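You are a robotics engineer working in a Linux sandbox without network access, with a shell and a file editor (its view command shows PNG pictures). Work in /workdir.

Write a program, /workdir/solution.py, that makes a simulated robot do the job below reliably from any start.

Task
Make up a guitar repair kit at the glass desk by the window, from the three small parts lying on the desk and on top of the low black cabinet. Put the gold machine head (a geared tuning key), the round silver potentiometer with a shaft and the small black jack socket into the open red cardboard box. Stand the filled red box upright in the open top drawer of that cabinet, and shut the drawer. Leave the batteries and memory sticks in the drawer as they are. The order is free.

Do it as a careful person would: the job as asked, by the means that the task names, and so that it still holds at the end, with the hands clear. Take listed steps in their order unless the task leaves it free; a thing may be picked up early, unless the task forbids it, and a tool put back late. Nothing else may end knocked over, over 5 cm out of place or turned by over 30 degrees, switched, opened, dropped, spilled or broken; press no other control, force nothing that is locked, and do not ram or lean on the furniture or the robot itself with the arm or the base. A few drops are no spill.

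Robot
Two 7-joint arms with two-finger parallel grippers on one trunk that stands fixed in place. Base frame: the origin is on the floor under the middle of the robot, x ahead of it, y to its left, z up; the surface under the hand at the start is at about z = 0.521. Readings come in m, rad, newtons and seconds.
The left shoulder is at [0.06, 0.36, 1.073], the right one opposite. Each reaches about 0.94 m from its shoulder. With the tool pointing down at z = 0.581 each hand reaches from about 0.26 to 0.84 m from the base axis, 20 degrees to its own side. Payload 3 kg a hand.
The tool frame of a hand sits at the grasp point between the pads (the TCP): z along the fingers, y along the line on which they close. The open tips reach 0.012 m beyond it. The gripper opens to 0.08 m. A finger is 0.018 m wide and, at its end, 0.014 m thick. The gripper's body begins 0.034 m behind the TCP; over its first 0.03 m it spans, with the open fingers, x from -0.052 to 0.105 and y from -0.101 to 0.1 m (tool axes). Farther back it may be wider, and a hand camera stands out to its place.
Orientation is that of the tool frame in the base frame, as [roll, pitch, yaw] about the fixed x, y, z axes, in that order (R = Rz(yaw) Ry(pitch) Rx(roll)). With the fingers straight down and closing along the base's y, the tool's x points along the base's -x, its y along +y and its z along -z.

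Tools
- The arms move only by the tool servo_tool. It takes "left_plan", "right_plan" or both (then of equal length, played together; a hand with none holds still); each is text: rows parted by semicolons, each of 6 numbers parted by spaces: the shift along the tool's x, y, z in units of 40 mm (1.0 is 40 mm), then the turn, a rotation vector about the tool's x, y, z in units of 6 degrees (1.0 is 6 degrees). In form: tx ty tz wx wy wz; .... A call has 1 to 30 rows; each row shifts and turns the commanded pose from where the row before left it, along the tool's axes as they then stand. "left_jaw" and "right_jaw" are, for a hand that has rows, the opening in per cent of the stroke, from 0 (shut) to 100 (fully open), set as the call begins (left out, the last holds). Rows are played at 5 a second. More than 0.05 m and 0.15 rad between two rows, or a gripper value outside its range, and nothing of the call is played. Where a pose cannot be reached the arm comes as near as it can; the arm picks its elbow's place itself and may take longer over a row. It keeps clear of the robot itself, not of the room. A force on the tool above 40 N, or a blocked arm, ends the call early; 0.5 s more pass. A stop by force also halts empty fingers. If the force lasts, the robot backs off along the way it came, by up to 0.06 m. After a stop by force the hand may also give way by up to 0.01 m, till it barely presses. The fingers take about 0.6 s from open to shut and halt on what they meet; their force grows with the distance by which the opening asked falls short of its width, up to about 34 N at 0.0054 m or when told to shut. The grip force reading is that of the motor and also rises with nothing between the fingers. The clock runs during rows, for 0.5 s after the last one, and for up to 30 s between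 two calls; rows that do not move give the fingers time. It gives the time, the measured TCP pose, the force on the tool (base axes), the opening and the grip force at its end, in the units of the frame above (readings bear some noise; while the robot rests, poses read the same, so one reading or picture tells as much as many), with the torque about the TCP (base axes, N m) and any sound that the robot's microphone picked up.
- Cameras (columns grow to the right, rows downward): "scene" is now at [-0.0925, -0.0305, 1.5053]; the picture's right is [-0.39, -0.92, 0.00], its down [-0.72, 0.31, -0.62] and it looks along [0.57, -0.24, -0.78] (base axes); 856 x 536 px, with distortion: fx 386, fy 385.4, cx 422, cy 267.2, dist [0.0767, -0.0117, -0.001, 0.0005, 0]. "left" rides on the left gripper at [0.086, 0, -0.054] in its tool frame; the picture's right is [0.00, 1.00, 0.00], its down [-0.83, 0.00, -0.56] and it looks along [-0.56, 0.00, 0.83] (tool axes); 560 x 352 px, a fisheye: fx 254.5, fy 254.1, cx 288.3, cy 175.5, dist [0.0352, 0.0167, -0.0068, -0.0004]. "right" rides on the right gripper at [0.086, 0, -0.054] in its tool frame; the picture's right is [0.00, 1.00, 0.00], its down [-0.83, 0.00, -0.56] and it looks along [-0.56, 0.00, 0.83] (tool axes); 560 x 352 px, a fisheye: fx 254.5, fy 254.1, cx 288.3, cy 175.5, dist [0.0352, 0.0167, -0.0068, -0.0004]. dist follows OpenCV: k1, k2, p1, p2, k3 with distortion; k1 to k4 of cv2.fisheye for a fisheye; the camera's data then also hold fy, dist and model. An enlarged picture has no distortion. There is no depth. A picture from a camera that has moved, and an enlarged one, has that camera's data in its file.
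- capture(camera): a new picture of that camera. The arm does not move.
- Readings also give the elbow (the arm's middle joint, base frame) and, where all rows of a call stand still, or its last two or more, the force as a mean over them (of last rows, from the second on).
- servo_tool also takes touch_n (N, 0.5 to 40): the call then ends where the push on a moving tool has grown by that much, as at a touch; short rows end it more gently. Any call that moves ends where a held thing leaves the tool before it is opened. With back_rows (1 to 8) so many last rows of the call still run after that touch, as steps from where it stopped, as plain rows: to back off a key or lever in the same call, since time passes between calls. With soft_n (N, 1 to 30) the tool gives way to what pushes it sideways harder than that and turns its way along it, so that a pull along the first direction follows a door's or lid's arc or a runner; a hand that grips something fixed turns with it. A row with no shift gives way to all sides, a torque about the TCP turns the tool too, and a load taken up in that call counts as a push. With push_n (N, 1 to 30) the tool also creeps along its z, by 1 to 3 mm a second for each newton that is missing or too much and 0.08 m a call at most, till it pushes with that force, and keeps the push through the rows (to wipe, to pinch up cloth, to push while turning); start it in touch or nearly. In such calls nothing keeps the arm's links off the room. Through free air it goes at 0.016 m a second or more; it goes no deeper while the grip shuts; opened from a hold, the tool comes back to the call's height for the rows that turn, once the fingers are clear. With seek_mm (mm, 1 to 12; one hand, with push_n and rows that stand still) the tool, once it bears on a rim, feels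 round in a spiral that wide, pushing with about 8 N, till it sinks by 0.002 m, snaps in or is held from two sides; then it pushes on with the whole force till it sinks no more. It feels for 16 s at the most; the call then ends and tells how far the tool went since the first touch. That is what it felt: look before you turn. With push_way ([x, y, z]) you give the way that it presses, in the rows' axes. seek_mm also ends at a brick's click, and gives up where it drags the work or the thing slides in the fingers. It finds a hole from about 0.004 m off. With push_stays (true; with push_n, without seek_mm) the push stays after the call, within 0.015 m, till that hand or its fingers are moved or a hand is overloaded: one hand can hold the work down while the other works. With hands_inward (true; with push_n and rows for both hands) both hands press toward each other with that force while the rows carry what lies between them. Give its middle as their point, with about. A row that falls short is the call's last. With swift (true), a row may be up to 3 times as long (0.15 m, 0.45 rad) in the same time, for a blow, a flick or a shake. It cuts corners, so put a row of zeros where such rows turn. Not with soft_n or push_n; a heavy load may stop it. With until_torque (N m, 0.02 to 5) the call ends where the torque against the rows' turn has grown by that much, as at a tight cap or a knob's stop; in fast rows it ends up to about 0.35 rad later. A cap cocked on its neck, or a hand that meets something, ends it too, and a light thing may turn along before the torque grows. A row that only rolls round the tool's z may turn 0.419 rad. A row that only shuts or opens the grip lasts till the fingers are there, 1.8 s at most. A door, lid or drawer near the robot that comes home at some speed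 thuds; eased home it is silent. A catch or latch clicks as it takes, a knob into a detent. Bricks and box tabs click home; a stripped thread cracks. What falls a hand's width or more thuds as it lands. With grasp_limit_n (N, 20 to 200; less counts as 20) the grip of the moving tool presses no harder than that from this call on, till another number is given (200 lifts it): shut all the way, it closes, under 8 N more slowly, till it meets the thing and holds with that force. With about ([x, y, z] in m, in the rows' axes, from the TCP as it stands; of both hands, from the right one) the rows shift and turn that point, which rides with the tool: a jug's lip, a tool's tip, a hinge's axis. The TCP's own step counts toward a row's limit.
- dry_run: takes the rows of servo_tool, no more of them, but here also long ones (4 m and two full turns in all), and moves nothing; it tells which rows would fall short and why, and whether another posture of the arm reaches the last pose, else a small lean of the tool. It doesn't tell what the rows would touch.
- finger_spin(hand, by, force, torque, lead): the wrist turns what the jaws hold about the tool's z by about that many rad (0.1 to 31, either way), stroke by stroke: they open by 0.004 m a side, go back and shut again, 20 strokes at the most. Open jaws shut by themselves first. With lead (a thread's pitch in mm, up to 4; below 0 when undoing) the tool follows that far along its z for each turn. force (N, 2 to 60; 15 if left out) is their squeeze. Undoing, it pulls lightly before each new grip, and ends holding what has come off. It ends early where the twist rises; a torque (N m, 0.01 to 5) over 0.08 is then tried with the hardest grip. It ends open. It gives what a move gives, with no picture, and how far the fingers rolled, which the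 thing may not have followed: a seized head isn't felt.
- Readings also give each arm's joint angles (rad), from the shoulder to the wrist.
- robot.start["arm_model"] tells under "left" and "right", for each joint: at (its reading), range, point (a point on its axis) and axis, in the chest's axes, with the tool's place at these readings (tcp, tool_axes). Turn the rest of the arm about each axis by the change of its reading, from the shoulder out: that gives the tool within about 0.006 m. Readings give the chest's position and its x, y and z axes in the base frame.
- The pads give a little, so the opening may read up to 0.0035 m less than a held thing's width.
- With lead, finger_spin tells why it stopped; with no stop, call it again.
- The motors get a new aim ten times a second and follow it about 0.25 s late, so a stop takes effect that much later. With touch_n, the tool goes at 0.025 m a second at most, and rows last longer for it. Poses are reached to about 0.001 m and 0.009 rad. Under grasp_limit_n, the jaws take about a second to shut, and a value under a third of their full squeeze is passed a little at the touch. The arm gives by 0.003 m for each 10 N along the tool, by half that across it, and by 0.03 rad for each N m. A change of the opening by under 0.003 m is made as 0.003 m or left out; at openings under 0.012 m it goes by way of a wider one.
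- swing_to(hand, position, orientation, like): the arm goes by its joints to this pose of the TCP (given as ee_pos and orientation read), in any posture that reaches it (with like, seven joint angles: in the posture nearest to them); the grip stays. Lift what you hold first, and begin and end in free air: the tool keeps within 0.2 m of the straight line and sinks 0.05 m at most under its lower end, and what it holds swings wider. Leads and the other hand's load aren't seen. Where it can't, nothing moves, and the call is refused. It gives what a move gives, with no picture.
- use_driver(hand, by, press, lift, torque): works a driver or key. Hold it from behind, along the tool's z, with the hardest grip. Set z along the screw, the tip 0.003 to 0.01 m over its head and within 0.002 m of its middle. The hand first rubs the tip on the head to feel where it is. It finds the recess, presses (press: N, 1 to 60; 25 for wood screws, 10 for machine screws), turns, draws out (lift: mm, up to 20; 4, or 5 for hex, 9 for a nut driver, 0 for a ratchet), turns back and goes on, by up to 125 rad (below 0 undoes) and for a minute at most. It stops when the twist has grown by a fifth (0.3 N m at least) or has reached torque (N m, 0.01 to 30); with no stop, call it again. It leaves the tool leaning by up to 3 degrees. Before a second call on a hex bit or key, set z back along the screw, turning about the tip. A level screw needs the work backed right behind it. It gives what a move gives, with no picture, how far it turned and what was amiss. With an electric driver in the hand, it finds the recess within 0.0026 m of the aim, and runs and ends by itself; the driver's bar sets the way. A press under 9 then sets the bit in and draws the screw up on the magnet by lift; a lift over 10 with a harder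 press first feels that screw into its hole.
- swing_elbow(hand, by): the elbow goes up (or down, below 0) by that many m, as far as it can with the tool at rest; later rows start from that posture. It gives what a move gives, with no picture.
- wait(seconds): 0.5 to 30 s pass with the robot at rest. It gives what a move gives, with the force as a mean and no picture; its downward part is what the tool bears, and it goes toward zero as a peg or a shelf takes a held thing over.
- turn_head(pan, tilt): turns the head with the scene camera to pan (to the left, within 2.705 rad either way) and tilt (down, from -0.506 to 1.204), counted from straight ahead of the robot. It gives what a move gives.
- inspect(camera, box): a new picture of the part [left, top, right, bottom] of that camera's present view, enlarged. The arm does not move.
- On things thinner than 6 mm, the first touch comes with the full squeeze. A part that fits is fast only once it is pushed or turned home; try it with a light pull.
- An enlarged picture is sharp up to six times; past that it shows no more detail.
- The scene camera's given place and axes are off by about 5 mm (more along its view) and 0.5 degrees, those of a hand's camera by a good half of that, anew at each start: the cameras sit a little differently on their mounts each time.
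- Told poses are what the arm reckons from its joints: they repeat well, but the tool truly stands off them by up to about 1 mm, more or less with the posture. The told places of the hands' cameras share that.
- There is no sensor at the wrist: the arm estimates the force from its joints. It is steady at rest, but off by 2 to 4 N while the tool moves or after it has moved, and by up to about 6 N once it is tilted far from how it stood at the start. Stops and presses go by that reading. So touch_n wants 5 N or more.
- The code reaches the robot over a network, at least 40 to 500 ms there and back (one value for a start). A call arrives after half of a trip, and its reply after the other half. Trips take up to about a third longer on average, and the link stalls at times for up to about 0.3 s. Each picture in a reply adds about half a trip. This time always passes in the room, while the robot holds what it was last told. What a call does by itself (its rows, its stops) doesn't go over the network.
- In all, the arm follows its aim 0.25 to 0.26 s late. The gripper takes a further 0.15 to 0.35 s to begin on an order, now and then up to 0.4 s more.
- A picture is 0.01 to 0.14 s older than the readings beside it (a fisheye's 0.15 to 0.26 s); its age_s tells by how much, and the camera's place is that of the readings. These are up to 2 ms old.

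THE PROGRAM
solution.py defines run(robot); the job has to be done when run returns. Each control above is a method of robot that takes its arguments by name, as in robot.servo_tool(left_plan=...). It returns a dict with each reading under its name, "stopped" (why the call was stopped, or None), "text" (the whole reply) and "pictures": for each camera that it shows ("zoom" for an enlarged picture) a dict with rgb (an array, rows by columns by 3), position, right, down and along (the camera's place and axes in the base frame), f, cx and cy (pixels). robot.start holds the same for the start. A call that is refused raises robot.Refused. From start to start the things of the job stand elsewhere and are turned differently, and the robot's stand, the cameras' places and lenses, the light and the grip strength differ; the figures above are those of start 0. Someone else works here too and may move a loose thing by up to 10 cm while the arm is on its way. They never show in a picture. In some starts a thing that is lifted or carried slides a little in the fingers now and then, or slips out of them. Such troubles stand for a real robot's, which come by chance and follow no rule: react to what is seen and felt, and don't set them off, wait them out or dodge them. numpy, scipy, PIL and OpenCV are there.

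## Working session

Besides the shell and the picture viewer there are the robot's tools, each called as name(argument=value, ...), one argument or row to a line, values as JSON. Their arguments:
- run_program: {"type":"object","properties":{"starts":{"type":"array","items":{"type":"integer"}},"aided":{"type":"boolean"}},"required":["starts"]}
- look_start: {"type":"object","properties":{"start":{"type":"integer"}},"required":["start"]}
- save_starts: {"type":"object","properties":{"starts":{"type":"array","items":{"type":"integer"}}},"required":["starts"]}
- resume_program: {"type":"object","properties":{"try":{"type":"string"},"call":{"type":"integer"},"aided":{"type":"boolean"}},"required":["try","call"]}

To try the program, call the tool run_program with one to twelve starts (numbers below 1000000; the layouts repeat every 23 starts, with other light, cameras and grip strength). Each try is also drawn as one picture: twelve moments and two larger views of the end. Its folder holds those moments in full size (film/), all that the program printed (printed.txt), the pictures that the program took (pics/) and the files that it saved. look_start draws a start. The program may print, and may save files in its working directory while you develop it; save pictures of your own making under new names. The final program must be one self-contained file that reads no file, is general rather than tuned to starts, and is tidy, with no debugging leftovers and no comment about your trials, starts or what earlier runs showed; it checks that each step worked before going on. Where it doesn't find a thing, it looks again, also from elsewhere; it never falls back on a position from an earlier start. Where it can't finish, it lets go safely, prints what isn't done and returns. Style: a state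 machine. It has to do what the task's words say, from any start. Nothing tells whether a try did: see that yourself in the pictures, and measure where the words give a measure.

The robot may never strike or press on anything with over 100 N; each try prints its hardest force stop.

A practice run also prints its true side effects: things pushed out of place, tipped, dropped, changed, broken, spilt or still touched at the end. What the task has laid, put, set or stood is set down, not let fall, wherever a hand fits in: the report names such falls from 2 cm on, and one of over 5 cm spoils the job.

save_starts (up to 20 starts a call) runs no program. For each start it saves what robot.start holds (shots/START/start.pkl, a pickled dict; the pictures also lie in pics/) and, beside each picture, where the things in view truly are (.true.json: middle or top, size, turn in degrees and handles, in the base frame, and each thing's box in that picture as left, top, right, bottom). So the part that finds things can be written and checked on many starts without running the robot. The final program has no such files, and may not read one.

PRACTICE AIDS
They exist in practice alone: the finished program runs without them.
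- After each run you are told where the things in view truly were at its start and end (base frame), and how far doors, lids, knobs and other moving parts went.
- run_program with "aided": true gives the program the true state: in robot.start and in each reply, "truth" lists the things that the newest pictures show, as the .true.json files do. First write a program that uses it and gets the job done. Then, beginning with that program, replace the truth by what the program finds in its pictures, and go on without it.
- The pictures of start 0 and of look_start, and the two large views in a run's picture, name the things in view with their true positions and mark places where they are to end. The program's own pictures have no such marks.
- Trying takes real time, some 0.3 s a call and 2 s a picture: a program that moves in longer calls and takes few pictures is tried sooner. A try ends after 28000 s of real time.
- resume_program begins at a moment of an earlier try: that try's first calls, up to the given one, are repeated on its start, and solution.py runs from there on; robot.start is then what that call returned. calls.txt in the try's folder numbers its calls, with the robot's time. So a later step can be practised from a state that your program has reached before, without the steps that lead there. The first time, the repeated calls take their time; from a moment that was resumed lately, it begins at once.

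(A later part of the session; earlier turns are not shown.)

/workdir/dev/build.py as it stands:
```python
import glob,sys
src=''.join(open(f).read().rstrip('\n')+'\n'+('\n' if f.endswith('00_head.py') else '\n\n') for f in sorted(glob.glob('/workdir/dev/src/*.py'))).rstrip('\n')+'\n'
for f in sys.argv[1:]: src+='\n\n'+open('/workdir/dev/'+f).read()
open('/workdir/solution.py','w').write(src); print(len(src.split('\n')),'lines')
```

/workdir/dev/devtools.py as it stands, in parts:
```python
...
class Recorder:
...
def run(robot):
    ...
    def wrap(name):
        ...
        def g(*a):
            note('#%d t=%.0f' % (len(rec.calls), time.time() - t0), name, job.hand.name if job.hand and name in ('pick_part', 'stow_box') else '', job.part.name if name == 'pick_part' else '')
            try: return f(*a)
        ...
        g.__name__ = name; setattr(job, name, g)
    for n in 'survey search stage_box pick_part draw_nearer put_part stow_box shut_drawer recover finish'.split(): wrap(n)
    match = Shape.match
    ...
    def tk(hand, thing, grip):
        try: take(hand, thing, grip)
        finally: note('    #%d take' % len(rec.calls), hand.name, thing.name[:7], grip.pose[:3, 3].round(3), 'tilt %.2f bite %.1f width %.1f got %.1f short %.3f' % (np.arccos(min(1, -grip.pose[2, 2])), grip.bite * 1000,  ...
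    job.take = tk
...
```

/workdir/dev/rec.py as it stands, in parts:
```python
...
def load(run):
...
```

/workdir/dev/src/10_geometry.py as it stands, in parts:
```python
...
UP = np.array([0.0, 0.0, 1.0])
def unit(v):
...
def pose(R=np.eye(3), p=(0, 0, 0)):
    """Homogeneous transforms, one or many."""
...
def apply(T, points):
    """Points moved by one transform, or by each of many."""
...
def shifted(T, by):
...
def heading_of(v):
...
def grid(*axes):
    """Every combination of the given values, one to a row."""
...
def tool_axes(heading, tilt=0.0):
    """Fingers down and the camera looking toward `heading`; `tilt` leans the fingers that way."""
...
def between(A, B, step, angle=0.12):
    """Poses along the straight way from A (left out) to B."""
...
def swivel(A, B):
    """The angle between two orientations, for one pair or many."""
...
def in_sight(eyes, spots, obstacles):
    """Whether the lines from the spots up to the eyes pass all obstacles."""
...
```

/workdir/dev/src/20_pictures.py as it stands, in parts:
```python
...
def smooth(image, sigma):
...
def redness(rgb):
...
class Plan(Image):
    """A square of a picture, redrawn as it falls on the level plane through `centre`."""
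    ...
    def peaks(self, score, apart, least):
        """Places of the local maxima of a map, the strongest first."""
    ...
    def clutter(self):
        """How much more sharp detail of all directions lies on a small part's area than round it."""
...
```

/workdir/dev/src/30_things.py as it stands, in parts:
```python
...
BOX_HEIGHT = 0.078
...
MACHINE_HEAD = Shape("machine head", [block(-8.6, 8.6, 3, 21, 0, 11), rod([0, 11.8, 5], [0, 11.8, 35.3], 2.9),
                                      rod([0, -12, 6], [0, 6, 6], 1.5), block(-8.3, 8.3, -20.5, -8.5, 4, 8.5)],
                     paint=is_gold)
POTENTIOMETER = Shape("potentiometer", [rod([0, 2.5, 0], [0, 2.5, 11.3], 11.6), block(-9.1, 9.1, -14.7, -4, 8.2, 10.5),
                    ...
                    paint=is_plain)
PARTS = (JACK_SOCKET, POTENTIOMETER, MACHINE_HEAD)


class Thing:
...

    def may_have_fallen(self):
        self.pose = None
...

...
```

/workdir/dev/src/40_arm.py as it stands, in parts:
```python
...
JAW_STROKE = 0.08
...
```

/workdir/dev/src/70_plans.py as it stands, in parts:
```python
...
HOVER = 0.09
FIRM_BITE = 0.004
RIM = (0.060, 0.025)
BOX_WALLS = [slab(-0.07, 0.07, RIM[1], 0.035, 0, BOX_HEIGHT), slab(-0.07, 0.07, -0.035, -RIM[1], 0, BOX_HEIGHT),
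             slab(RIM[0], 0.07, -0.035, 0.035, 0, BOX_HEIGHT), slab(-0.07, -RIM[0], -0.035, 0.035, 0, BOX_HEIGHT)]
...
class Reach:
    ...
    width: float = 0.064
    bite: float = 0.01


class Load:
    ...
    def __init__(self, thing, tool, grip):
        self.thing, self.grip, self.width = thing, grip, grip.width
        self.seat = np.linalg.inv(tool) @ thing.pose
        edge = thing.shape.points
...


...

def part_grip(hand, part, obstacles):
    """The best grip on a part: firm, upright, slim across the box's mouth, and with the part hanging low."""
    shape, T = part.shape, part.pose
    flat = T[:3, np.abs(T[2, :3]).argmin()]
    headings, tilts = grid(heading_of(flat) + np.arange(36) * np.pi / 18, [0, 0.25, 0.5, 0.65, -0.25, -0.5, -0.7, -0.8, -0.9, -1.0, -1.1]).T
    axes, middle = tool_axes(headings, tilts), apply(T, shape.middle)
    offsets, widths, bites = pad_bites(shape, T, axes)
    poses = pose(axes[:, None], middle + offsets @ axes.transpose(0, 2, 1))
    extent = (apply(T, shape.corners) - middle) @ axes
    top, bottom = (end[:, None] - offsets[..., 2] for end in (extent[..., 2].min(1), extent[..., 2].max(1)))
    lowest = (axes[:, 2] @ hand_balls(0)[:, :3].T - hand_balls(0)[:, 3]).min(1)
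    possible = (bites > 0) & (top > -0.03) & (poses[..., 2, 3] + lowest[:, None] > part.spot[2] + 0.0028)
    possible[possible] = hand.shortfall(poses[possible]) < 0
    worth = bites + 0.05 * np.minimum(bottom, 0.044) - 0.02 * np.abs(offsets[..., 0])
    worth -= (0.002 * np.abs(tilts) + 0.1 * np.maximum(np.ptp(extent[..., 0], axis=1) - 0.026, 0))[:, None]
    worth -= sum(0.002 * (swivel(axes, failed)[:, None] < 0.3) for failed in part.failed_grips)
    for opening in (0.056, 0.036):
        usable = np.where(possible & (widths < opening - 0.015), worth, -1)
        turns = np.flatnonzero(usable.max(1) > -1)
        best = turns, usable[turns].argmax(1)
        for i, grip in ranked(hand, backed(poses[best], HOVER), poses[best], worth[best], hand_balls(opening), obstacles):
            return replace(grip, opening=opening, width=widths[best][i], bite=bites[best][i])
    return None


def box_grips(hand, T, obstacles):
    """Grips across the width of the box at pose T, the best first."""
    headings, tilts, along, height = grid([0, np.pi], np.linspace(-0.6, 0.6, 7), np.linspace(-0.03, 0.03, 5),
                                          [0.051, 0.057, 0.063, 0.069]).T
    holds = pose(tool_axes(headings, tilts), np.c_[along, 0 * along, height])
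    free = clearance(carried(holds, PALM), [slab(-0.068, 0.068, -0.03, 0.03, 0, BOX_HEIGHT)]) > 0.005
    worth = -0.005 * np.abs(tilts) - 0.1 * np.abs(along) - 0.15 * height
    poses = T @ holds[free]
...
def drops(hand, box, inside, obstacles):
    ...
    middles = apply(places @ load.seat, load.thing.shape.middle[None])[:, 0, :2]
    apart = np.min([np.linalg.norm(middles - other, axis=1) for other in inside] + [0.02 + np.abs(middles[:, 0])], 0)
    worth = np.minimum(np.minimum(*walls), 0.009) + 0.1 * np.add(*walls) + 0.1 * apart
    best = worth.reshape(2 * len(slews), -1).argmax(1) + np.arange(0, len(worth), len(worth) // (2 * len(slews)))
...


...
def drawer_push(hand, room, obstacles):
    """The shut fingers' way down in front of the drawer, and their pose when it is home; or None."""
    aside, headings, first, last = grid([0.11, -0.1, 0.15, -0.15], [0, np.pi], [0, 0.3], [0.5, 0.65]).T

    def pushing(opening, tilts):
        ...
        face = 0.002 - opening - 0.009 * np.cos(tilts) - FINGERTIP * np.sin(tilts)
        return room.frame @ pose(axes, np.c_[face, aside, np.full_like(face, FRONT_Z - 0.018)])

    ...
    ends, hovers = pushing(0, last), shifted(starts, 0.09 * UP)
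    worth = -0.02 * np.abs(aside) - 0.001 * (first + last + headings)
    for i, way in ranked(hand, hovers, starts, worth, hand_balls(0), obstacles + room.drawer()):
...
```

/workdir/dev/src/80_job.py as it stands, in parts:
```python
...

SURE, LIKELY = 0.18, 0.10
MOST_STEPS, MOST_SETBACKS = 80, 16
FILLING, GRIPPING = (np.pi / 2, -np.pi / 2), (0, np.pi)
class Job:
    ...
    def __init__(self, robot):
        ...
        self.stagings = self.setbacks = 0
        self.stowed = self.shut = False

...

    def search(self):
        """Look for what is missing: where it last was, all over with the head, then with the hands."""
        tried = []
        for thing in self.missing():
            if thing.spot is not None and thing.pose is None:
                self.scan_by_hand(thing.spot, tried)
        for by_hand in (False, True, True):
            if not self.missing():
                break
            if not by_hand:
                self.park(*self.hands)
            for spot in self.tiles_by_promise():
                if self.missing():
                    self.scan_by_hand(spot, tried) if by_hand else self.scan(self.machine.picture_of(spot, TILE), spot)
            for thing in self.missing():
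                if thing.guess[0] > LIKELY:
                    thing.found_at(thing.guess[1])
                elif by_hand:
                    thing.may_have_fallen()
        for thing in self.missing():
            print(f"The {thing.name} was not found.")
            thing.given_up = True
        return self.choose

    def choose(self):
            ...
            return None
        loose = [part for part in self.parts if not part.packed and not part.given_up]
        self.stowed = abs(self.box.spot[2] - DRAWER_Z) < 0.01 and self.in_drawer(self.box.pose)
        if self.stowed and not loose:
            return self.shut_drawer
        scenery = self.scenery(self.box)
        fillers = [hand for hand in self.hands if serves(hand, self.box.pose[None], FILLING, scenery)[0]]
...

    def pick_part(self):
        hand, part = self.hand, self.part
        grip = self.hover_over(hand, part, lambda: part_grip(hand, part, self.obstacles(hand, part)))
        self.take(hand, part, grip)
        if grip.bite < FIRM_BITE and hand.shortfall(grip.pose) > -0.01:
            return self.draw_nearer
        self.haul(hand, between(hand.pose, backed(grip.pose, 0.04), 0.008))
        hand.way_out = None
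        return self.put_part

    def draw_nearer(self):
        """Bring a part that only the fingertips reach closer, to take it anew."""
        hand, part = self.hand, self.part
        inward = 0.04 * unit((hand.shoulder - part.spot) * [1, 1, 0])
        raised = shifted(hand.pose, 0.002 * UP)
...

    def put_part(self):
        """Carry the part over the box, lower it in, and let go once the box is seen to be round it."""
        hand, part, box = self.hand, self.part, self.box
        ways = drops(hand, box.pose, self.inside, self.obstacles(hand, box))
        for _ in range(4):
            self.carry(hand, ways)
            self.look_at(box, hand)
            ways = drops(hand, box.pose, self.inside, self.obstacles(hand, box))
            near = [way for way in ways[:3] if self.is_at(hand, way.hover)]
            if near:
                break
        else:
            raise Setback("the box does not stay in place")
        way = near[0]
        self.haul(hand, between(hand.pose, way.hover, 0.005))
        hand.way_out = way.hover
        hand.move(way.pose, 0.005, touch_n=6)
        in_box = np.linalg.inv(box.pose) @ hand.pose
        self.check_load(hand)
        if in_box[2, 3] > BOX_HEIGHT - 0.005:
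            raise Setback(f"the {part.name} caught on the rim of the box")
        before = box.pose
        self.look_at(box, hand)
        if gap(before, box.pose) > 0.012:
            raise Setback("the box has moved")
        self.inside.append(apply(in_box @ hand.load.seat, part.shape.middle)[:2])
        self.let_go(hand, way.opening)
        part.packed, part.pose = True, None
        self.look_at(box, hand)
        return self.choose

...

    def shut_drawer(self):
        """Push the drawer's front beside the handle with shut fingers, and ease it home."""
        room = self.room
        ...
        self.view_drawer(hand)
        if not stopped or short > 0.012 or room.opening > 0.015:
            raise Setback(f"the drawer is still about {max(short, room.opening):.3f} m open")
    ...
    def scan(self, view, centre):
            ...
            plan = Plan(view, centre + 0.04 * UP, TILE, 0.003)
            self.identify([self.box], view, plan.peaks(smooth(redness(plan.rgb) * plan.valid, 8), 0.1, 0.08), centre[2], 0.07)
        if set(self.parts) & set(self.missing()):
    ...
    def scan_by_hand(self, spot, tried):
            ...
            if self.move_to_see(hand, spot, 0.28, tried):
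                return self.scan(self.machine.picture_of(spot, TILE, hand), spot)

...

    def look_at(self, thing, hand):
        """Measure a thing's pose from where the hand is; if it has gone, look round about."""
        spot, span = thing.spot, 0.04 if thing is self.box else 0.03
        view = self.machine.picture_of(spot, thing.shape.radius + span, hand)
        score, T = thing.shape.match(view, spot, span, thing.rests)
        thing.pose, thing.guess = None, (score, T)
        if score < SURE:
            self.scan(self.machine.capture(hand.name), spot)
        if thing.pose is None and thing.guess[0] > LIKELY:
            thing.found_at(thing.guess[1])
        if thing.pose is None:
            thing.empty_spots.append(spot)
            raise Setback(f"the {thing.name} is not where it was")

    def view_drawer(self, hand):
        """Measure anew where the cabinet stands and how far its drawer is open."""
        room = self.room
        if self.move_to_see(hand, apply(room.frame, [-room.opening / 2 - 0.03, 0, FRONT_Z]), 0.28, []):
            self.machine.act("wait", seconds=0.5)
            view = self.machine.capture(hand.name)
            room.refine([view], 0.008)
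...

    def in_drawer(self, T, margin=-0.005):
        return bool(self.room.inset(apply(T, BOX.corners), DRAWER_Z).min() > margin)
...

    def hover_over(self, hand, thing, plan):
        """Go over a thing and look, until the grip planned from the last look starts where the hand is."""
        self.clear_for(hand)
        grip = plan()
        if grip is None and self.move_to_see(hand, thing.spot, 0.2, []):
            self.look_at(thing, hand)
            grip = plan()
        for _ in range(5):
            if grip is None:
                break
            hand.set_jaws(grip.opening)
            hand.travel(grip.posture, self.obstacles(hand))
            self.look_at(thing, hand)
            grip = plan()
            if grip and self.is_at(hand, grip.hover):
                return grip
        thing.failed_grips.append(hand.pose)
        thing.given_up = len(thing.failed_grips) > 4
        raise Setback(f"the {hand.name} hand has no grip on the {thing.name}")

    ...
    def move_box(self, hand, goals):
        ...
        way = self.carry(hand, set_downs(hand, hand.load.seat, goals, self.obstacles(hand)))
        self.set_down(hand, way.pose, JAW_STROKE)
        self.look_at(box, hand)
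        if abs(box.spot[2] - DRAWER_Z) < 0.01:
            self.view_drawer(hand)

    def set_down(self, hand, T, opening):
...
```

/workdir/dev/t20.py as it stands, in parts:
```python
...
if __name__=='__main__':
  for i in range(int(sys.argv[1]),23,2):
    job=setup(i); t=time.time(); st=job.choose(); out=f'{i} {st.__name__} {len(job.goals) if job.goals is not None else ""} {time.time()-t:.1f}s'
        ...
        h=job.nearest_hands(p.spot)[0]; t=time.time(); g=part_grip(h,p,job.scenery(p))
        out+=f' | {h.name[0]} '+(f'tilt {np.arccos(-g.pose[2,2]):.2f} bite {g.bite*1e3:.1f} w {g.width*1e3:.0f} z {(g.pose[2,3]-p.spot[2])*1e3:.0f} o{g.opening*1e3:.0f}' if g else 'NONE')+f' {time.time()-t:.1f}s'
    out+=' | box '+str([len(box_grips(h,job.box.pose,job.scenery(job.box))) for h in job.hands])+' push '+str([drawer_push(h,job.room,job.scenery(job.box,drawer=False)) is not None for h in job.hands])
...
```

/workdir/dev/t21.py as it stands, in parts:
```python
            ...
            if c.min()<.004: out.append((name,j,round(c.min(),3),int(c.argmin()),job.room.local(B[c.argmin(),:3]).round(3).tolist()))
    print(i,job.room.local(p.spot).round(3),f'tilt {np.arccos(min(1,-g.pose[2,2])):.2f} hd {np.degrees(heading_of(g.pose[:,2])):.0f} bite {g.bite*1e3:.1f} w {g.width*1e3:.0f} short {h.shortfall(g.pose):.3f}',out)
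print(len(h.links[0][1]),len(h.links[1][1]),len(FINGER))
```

View /workdir/pics/m.png

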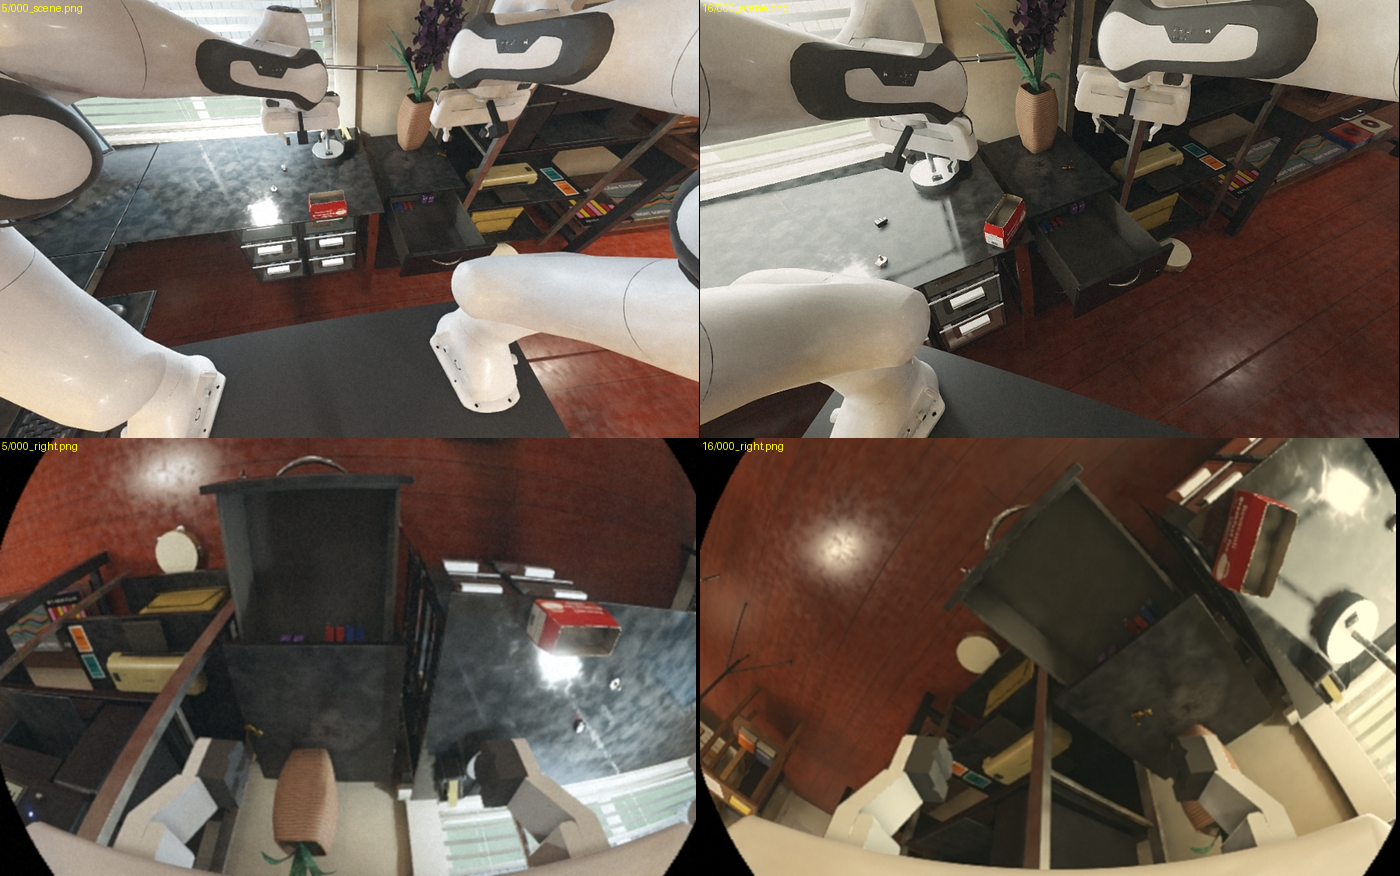

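```bash
cd /workdir/dev; cat > ed.py <<'E'
def sub(f,a,b):
    s=open('/workdir/dev/src/'+f).read(); assert s.count(a)==1,(f,a[:60],s.count(a)); open('/workdir/dev/src/'+f,'w').write(s.replace(a,b))
def put(f,name,new,indent=''):
    """replace a function or method by name"""
    import re
    s=open('/workdir/dev/src/'+f).read(); L=s.split('\n')
    i=[k for k,l in enumerate(L) if l.startswith(indent+'def '+name+'(')]; assert len(i)==1,(name,i); i=i[0]; j=i+1
    while j<len(L) and (not L[j].strip() or L[j].startswith(indent+' ')): j+=1
    while not L[j-1].strip(): j-=1
    if not new.strip():
        while j<len(L) and not L[j].strip(): j+=1
    L[i:j]=new.strip('\n').split('\n') if new.strip() else []
    open('/workdir/dev/src/'+f,'w').write('\n'.join(L))
def meth(f,name,new): put(f,name,new,'    ')
E
python - <<'E'
from ed import *
P='70_plans.py'
sub(P,"    bite: float = 0.01\n","    bite: float = 0.01\n    sweep: float = 0.0\n")
sub(P,"self.seat = np.linalg.inv(tool) @ thing.pose","self.seat = shifted(np.linalg.inv(tool) @ thing.pose, [0, grip.sweep, 0])")
put(P,'part_grip','''
def part_grip(hand, part, obstacles):
    """The best grip on a part: firm, upright, slim across the box's mouth, and with the part hanging low.

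    A part just out of reach is taken off centre, so that the finger that reaches farther sweeps it in.
    """
    shape, T = part.shape, part.pose
    flat = T[:3, np.abs(T[2, :3]).argmin()]
    headings, tilts = grid(heading_of(flat) + np.arange(36) * np.pi / 18, TILTS).T
    axes, middle = tool_axes(headings, tilts), apply(T, shape.middle)
    offsets, widths, bites = pad_bites(shape, T, axes)
    centred = pose(axes[:, None], middle + offsets @ axes.transpose(0, 2, 1))
    extent = (apply(T, shape.corners) - middle) @ axes
    top, bottom = (end[:, None] - offsets[..., 2] for end in (extent[..., 2].min(1), extent[..., 2].max(1)))
    lowest = (axes[:, 2] @ hand_balls(0)[:, :3].T - hand_balls(0)[:, 3]).min(1)
    possible = (bites > 0) & (top > -0.03) & (centred[..., 2, 3] + lowest[:, None] > part.spot[2] + 0.0028)
    worth = bites + 0.05 * np.minimum(bottom, 0.044) - 0.02 * np.abs(offsets[..., 0])
    worth -= (0.002 * np.abs(tilts) + 0.1 * np.maximum(np.ptp(extent[..., 0], axis=1) - 0.026, 0))[:, None]
    worth -= sum(0.002 * (swivel(axes, failed)[:, None] < 0.3) for failed in part.failed_grips)
    grips = []
    for opening, sweep in [(0.056, 0), (0.036, 0)] + [(JAW_STROKE, s) for s in (0.013, -0.013, 0.024, -0.024)]:
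        poses = shifted(centred, sweep * axes[:, None, :, 1])
        usable = possible & (widths < opening - 0.015 - 2 * abs(sweep))
        usable[usable] = hand.shortfall(poses[usable]) < 0
        turns = np.flatnonzero(usable.any(1))
        best = turns, np.where(usable, worth, -1)[turns].argmax(1)
        ways = ranked(hand, backed(poses[best], HOVER), poses[best], worth[best], hand_balls(opening), obstacles)
        grips += [replace(way, opening=opening, width=widths[best][i], bite=bites[best][i], sweep=sweep) for i, way in ways[:1]]
        if grips and grips[-1].bite >= FIRM_BITE:
            break
    return max(grips, key=lambda grip: min(grip.bite, FIRM_BITE) - 0.05 * abs(grip.sweep), default=None)
''')
sub(P,"FIRM_BITE = 0.004\n","FIRM_BITE = 0.004\nTILTS = (0, 0.25, 0.5, 0.65, -0.25, -0.5, -0.7, -0.8, -0.9, -1.0, -1.1, -1.2)\n")
sub(P,"worth = np.minimum(np.minimum(*walls), 0.009) + 0.1 * np.add(*walls) + 0.1 * apart","worth = np.minimum(np.minimum(*walls), 0.005) + 0.05 * np.add(*walls) + 0.25 * apart")
sub(P,"""    worth = np.minimum(np.minimum(*walls), 0.005) + 0.05 * np.add(*walls) + 0.25 * apart""","""    worth = np.minimum(np.minimum(*walls), 0.005) + 0.05 * np.add(*walls) + 0.25 * apart - 0.3 * np.abs(middles[:, 1])""")
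sub(P,"np.min([np.linalg.norm(middles - other, axis=1) for other in inside] + [0.02 + np.abs(middles[:, 0])], 0)","np.min([np.abs(middles[:, 0] - other) for other in inside] + [0.02 + np.abs(middles[:, 0])], 0)")
sub(P,"grid([0.11, -0.1, 0.15, -0.15], [0, np.pi], [0, 0.3], [0.5, 0.65]).T","grid([0.1, 0.06, 0.01, -0.04, -0.08], [0, np.pi], [0, 0.3], [0.5, 0.65]).T")
sub(P,"np.full_like(face, FRONT_Z - 0.018)])","np.full_like(face, FRONT_Z - 0.009)])")
sub(P,"worth = -0.02 * np.abs(aside) - 0.001 * (first + last + headings)","worth = 0.02 * np.abs(aside - 0.005) - 0.001 * (first + last + headings)")
J='80_job.py'
meth(J,'search','''
    def search(self):
        """Look for what is missing: where it last was, all over with the head, then with the hands."""
        tried = []
        for thing in self.missing():
            if thing.spot is not None and thing.pose is None:
                self.scan_by_hand(thing.spot, tried)
        for by_hand in (False, True, True):
            for spot in self.tiles_by_promise():
                if self.missing():
                    self.scan_by_hand(spot, tried) if by_hand else self.scan_by_head(spot, self.missing())
            for thing in self.missing():
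                if not thing.take_guess() and by_hand:
                    thing.may_have_fallen()
        for thing in self.missing():
            print(f"The {thing.name} was not found.")
            thing.given_up = True
        return self.choose
''')
sub(J,"loose = [part for part in self.parts if not part.packed and not part.given_up]","loose = [part for part in self.parts if part.pose is not None and not part.given_up]")
sub(J,"""        if self.stowed and not loose:
            return self.shut_drawer
""","""        if self.stowed and not loose:
            return self.shut_drawer if self.reviewed else self.review
""")
sub(J,"self.stowed = self.shut = False","self.stowed = self.reviewed = self.shut = False")
meth(J,'pick_part','''
    def pick_part(self):
        hand, part = self.hand, self.part
        grip = self.hover_over(hand, part, lambda: part_grip(hand, part, self.obstacles(hand, part)))
        self.take(hand, part, grip)
        part.packed = self.reviewed = False
        if grip.sweep or (grip.bite < FIRM_BITE and hand.shortfall(grip.pose) > -0.01):
            return self.draw_nearer
        self.haul(hand, between(hand.pose, backed(grip.pose, 0.04), 0.008))
        hand.way_out = None
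        return self.put_part
''')
sub(J,"inward = 0.04 * unit((hand.shoulder - part.spot) * [1, 1, 0])","inward = 0.06 * unit((hand.shoulder - part.spot) * [1, 1, 0])")
meth(J,'put_part','''
    def put_part(self):
        """Carry the part over the box, lower it in, and let go once the box is seen to be round it."""
        hand, part, box = self.hand, self.part, self.box
        avoid = list(self.inside)
        for _ in range(6):
            self.carry(hand, drops(hand, box.pose, avoid, self.obstacles(hand, box)))
            self.measure(box, hand)
            ways = drops(hand, box.pose, avoid, self.obstacles(hand, box))
            way = next((way for way in ways[:3] if self.is_at(hand, way.hover)), None)
            if way is None:
                continue
            self.haul(hand, between(hand.pose, way.hover, 0.005))
            hand.way_out = way.hover
            hand.move(way.pose, 0.005, touch_n=6)
            self.check_load(hand)
            avoid.append(self.in_box(hand.pose @ hand.load.seat, part.shape.middle)[0])
            self.measure(box, hand)
            if (np.abs(self.in_box(hand.pose)) < (*RIM, BOX_HEIGHT - 0.005)).all():
                self.let_go(hand, way.opening)
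                self.inside.append(avoid[-1])
                part.packed, part.pose = True, None
                self.measure(box, hand)
                return self.choose
            self.haul(hand, between(hand.pose, way.hover, 0.01))
            hand.way_out = None
            self.measure(box, hand)
        raise Setback(f"the {part.name} does not go into the box")
''')
sub(J,'''    def shut_drawer(self):
        """Push the drawer's front beside the handle with shut fingers, and ease it home."""''','''    def review(self):
        """The box hides what is in it, so make sure that no part still lies about."""
        self.reviewed = True
        for spot in self.room.tiles():
            self.scan_by_head(spot, [part for part in self.parts if part.pose is None])
        return self.choose

    def shut_drawer(self):
        """Push the drawer's front above the handle with shut fingers, and ease it home."""''')
sub(J,"if not stopped or short > 0.012 or room.opening > 0.015:","if not stopped or short > 0.012 or room.opening > 0.025:")
meth(J,'scan','''
    def scan(self, view, centre, wanted):
        """Search a view of the surface round `centre` for the wanted things; returns those not clearly seen."""
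        boxes, parts = [thing for thing in wanted if thing is self.box], [thing for thing in wanted if thing is not self.box]
        if boxes:
            plan = Plan(view, centre + 0.04 * UP, TILE, 0.003)
            spots = plan.peaks(smooth(redness(plan.rgb) * plan.valid, 8), 0.1, 0.08)
            boxes = self.identify(boxes, view, spots, centre[2], 0.07)
        if parts:
            plan = Plan(view, centre + 0.008 * UP, TILE, 0.0008)
            parts = self.identify(parts, view, plan.peaks(plan.clutter(), 0.04, 0.1), centre[2], 0.028)
        return boxes + parts
''')
meth(J,'identify','''
    def identify(self, wanted, view, spots, height, span):
        spots = spots * [1, 1, 0] + height * UP
        scenery = self.scenery(*wanted)
        for spot in spots[(self.room.inset(spots, height) > -span / 3) & in_sight(view.eye, spots + 0.008 * UP, scenery)][:5]:
            if not wanted:
                break
            score, T, thing = max(((*self.match(thing, view, spot, span), thing) for thing in wanted), key=lambda found: found[0])
            if thing.sighted(score, T):
                wanted = [other for other in wanted if other is not thing]
        return wanted

    def match(self, thing, view, spot, span):
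        """A thing's likeliest pose near a spot, and its score; nothing lies beside the surfaces."""
        score, T = thing.shape.match(view, spot, span, thing.rests)
        return score * (self.room.inset(T[:3, 3], spot[2]) > -0.008), T

    def scan_by_head(self, spot, wanted):
        self.park(*self.hands)
        self.scan(self.machine.picture_of(spot, TILE), spot, wanted)
''')
sub(J,"return self.scan(self.machine.picture_of(spot, TILE, hand), spot)","self.scan(self.machine.picture_of(spot, TILE, hand), spot, self.missing())\n                return")
meth(J,'look_at','''
    def look_at(self, thing, hand):
        """Look for a thing at its place and then round about; returns whether it was clearly seen."""
        spot, span = thing.spot, 0.04 if thing is self.box else 0.03
        view = self.machine.picture_of(spot, thing.shape.radius + span, hand)
        if thing.sighted(*self.match(thing, view, spot, span)):
            return True
        return not self.scan(self.machine.capture(hand.name), spot, [thing])

    def measure(self, thing, hand):
        """Measure a thing's pose; a free hand also looks from other sides, in case of glare or shade."""
        eyes, thing.guess = [hand.camera().eye], (0.0, None)
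        while not self.look_at(thing, hand):
            if hand.load or len(eyes) > 2 or not self.move_to_see(hand, thing.spot, 0.2, eyes):
                if thing.take_guess():
                    return
                thing.empty_spots.append(thing.spot)
                thing.pose = None
                raise Setback(f"the {thing.name} is not where it was")
''')
meth(J,'hover_over','''
    def hover_over(self, hand, thing, plan):
        """Go over a thing and look, until the grip planned from the last look starts where the hand is."""
        self.clear_for(hand)
        grip, measured = plan(), False
        for _ in range(5):
            if grip:
                hand.set_jaws(grip.opening)
                hand.travel(grip.posture, self.obstacles(hand))
            elif measured or not self.move_to_see(hand, thing.spot, 0.2, []):
                break
            self.look_at(thing, hand) if measured else self.measure(thing, hand)
            grip, measured = plan(), True
            if grip and self.is_at(hand, grip.hover):
                return grip
        thing.failed_grips.append(hand.pose)
        thing.given_up = len(thing.failed_grips) > 4
        raise Setback(f"the {hand.name} hand has no grip on the {thing.name}")
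''')
sub(J,"""        self.set_down(hand, way.pose, JAW_STROKE)
        self.look_at(box, hand)
        if abs(box.spot[2] - DRAWER_Z) < 0.01:
            self.view_drawer(hand)
""","""        self.set_down(hand, way.pose, JAW_STROKE)
        self.measure(box, hand)
        if abs(box.spot[2] - DRAWER_Z) < 0.01:
            self.view_drawer(hand)
""")
sub(J,"""    def in_drawer(self, T, margin=-0.005):""","""    def in_box(self, T, point=(0, 0, 0)):
        return apply(np.linalg.inv(self.box.pose) @ T, point)

    def in_drawer(self, T, margin=-0.005):""")
sub(J,"""            thing.may_have_fallen()
            raise Setback(f"the {thing.name} slipped from the fingers")""","""            thing.may_have_fallen()
            if thing is not self.box:
                thing.packed = bool((np.abs(self.in_box(hand.pose)[:2]) < RIM).all())
            raise Setback(f"the {thing.name} slipped from the fingers")""")
sub(J,"SURE, LIKELY = 0.18, 0.10\n","")
T='30_things.py'
sub(T,"PARTS = (JACK_SOCKET, POTENTIOMETER, MACHINE_HEAD)\n","PARTS = (JACK_SOCKET, POTENTIOMETER, MACHINE_HEAD)\nSURE, LIKELY = 0.18, 0.10\n")
sub(T,"    def may_have_fallen(self):",'''    def sighted(self, score, T):
        """Take a clear match at once, and keep the best of the doubtful ones."""
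        if score > SURE:
            self.found_at(T)
        elif score > self.guess[0] and all(np.linalg.norm(T[:3, 3] - empty) > 0.04 for empty in self.empty_spots):
            self.guess = score, T
        return score > SURE

    def take_guess(self):
        score, T = self.guess
        if score > LIKELY:
            self.found_at(T)
        return score > LIKELY

    def may_have_fallen(self):''')
s=open('devtools.py').read().replace("put_part stow_box","put_part stow_box review").replace("'tilt %.2f bite","'sweep %.0f' % (grip.sweep * 1000), 'tilt %.2f bite"); open('devtools.py','w').write(s)
s=open('t20.py').read().replace("o{g.opening*1e3:.0f}","o{g.opening*1e3:.0f} sw{g.sweep*1e3:.0f}").replace("np.arccos(-g.pose[2,2])","np.arccos(min(1,-g.pose[2,2]))").replace("for i in range(int(sys.argv[1]),23,2):","for i in map(int,sys.argv[1:]):"); open('t20.py','w').write(s)
E
export OMP_NUM_THREADS=1 OPENBLAS_NUM_THREADS=1; python t20.py 5 16 19 11 22 0 2
```

```text
5 pick_part  0.2s | l tilt 0.25 bite 7.0 w 17 z 17 o56 sw0 0.6s | l tilt 0.00 bite 5.6 w 5 z 32 o56 sw0 1.2s | r tilt 1.00 bite 7.0 w 5 z 33 o80 sw13 1.4s | box [140, 140] push [False, True]
16 pick_part  0.3s | l tilt 0.00 bite 7.0 w 17 z 16 o56 sw0 0.7s | l tilt 0.00 bite 5.6 w 5 z 32 o56 sw0 1.3s | l tilt 0.90 bite 3.6 w 5 z 35 o80 sw-24 1.4s | box [133, 32] push [True, False]
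19 stage_box 80 0.3s | l tilt 0.50 bite 7.0 w 17 z 17 o56 sw0 0.6s | l tilt 0.90 bite 4.1 w 5 z 34 o80 sw-24 1.3s | r tilt 0.25 bite 7.0 w 5 z 36 o56 sw0 0.9s | box [66, 0] push [False, True]
11 stage_box 20 0.3s | l tilt 0.50 bite 3.6 w 34 z 17 o80 sw-13 1.1s | l tilt 0.00 bite 5.6 w 5 z 32 o56 sw0 1.2s | r tilt 0.65 bite 6.9 w 5 z 34 o56 sw0 0.9s | box [98, 2] push [False, True]
22 pick_part  0.2s | l tilt 0.00 bite 7.0 w 17 z 16 o56 sw0 0.7s | l tilt 0.00 bite 5.6 w 5 z 32 o56 sw0 1.1s | l tilt 0.50 bite 7.0 w 5 z 34 o56 sw0 1.0s | box [127, 0] push [True, False]
0 pick_part  0.3s | l tilt 0.00 bite 5.6 w 34 z 16 o56 sw0 0.6s | l tilt 0.00 bite 5.6 w 5 z 32 o56 sw0 1.3s | r tilt 0.00 bite 7.0 w 5 z 36 o56 sw0 1.0s | box [116, 123] push [False, True]
2 stage_box 2 0.2s | l tilt 0.00 bite 7.0 w 17 z 16 o56 sw0 0.8s | l tilt 0.25 bite 4.2 w 5 z 33 o56 sw0 1.1s | r tilt 0.25 bite 7.0 w 5 z 36 o56 sw0 1.0s | box [54, 0] push [False, True]
```

```bash
cd /workdir/dev; python build.py devtools.py
```

```text
1607 lines
```

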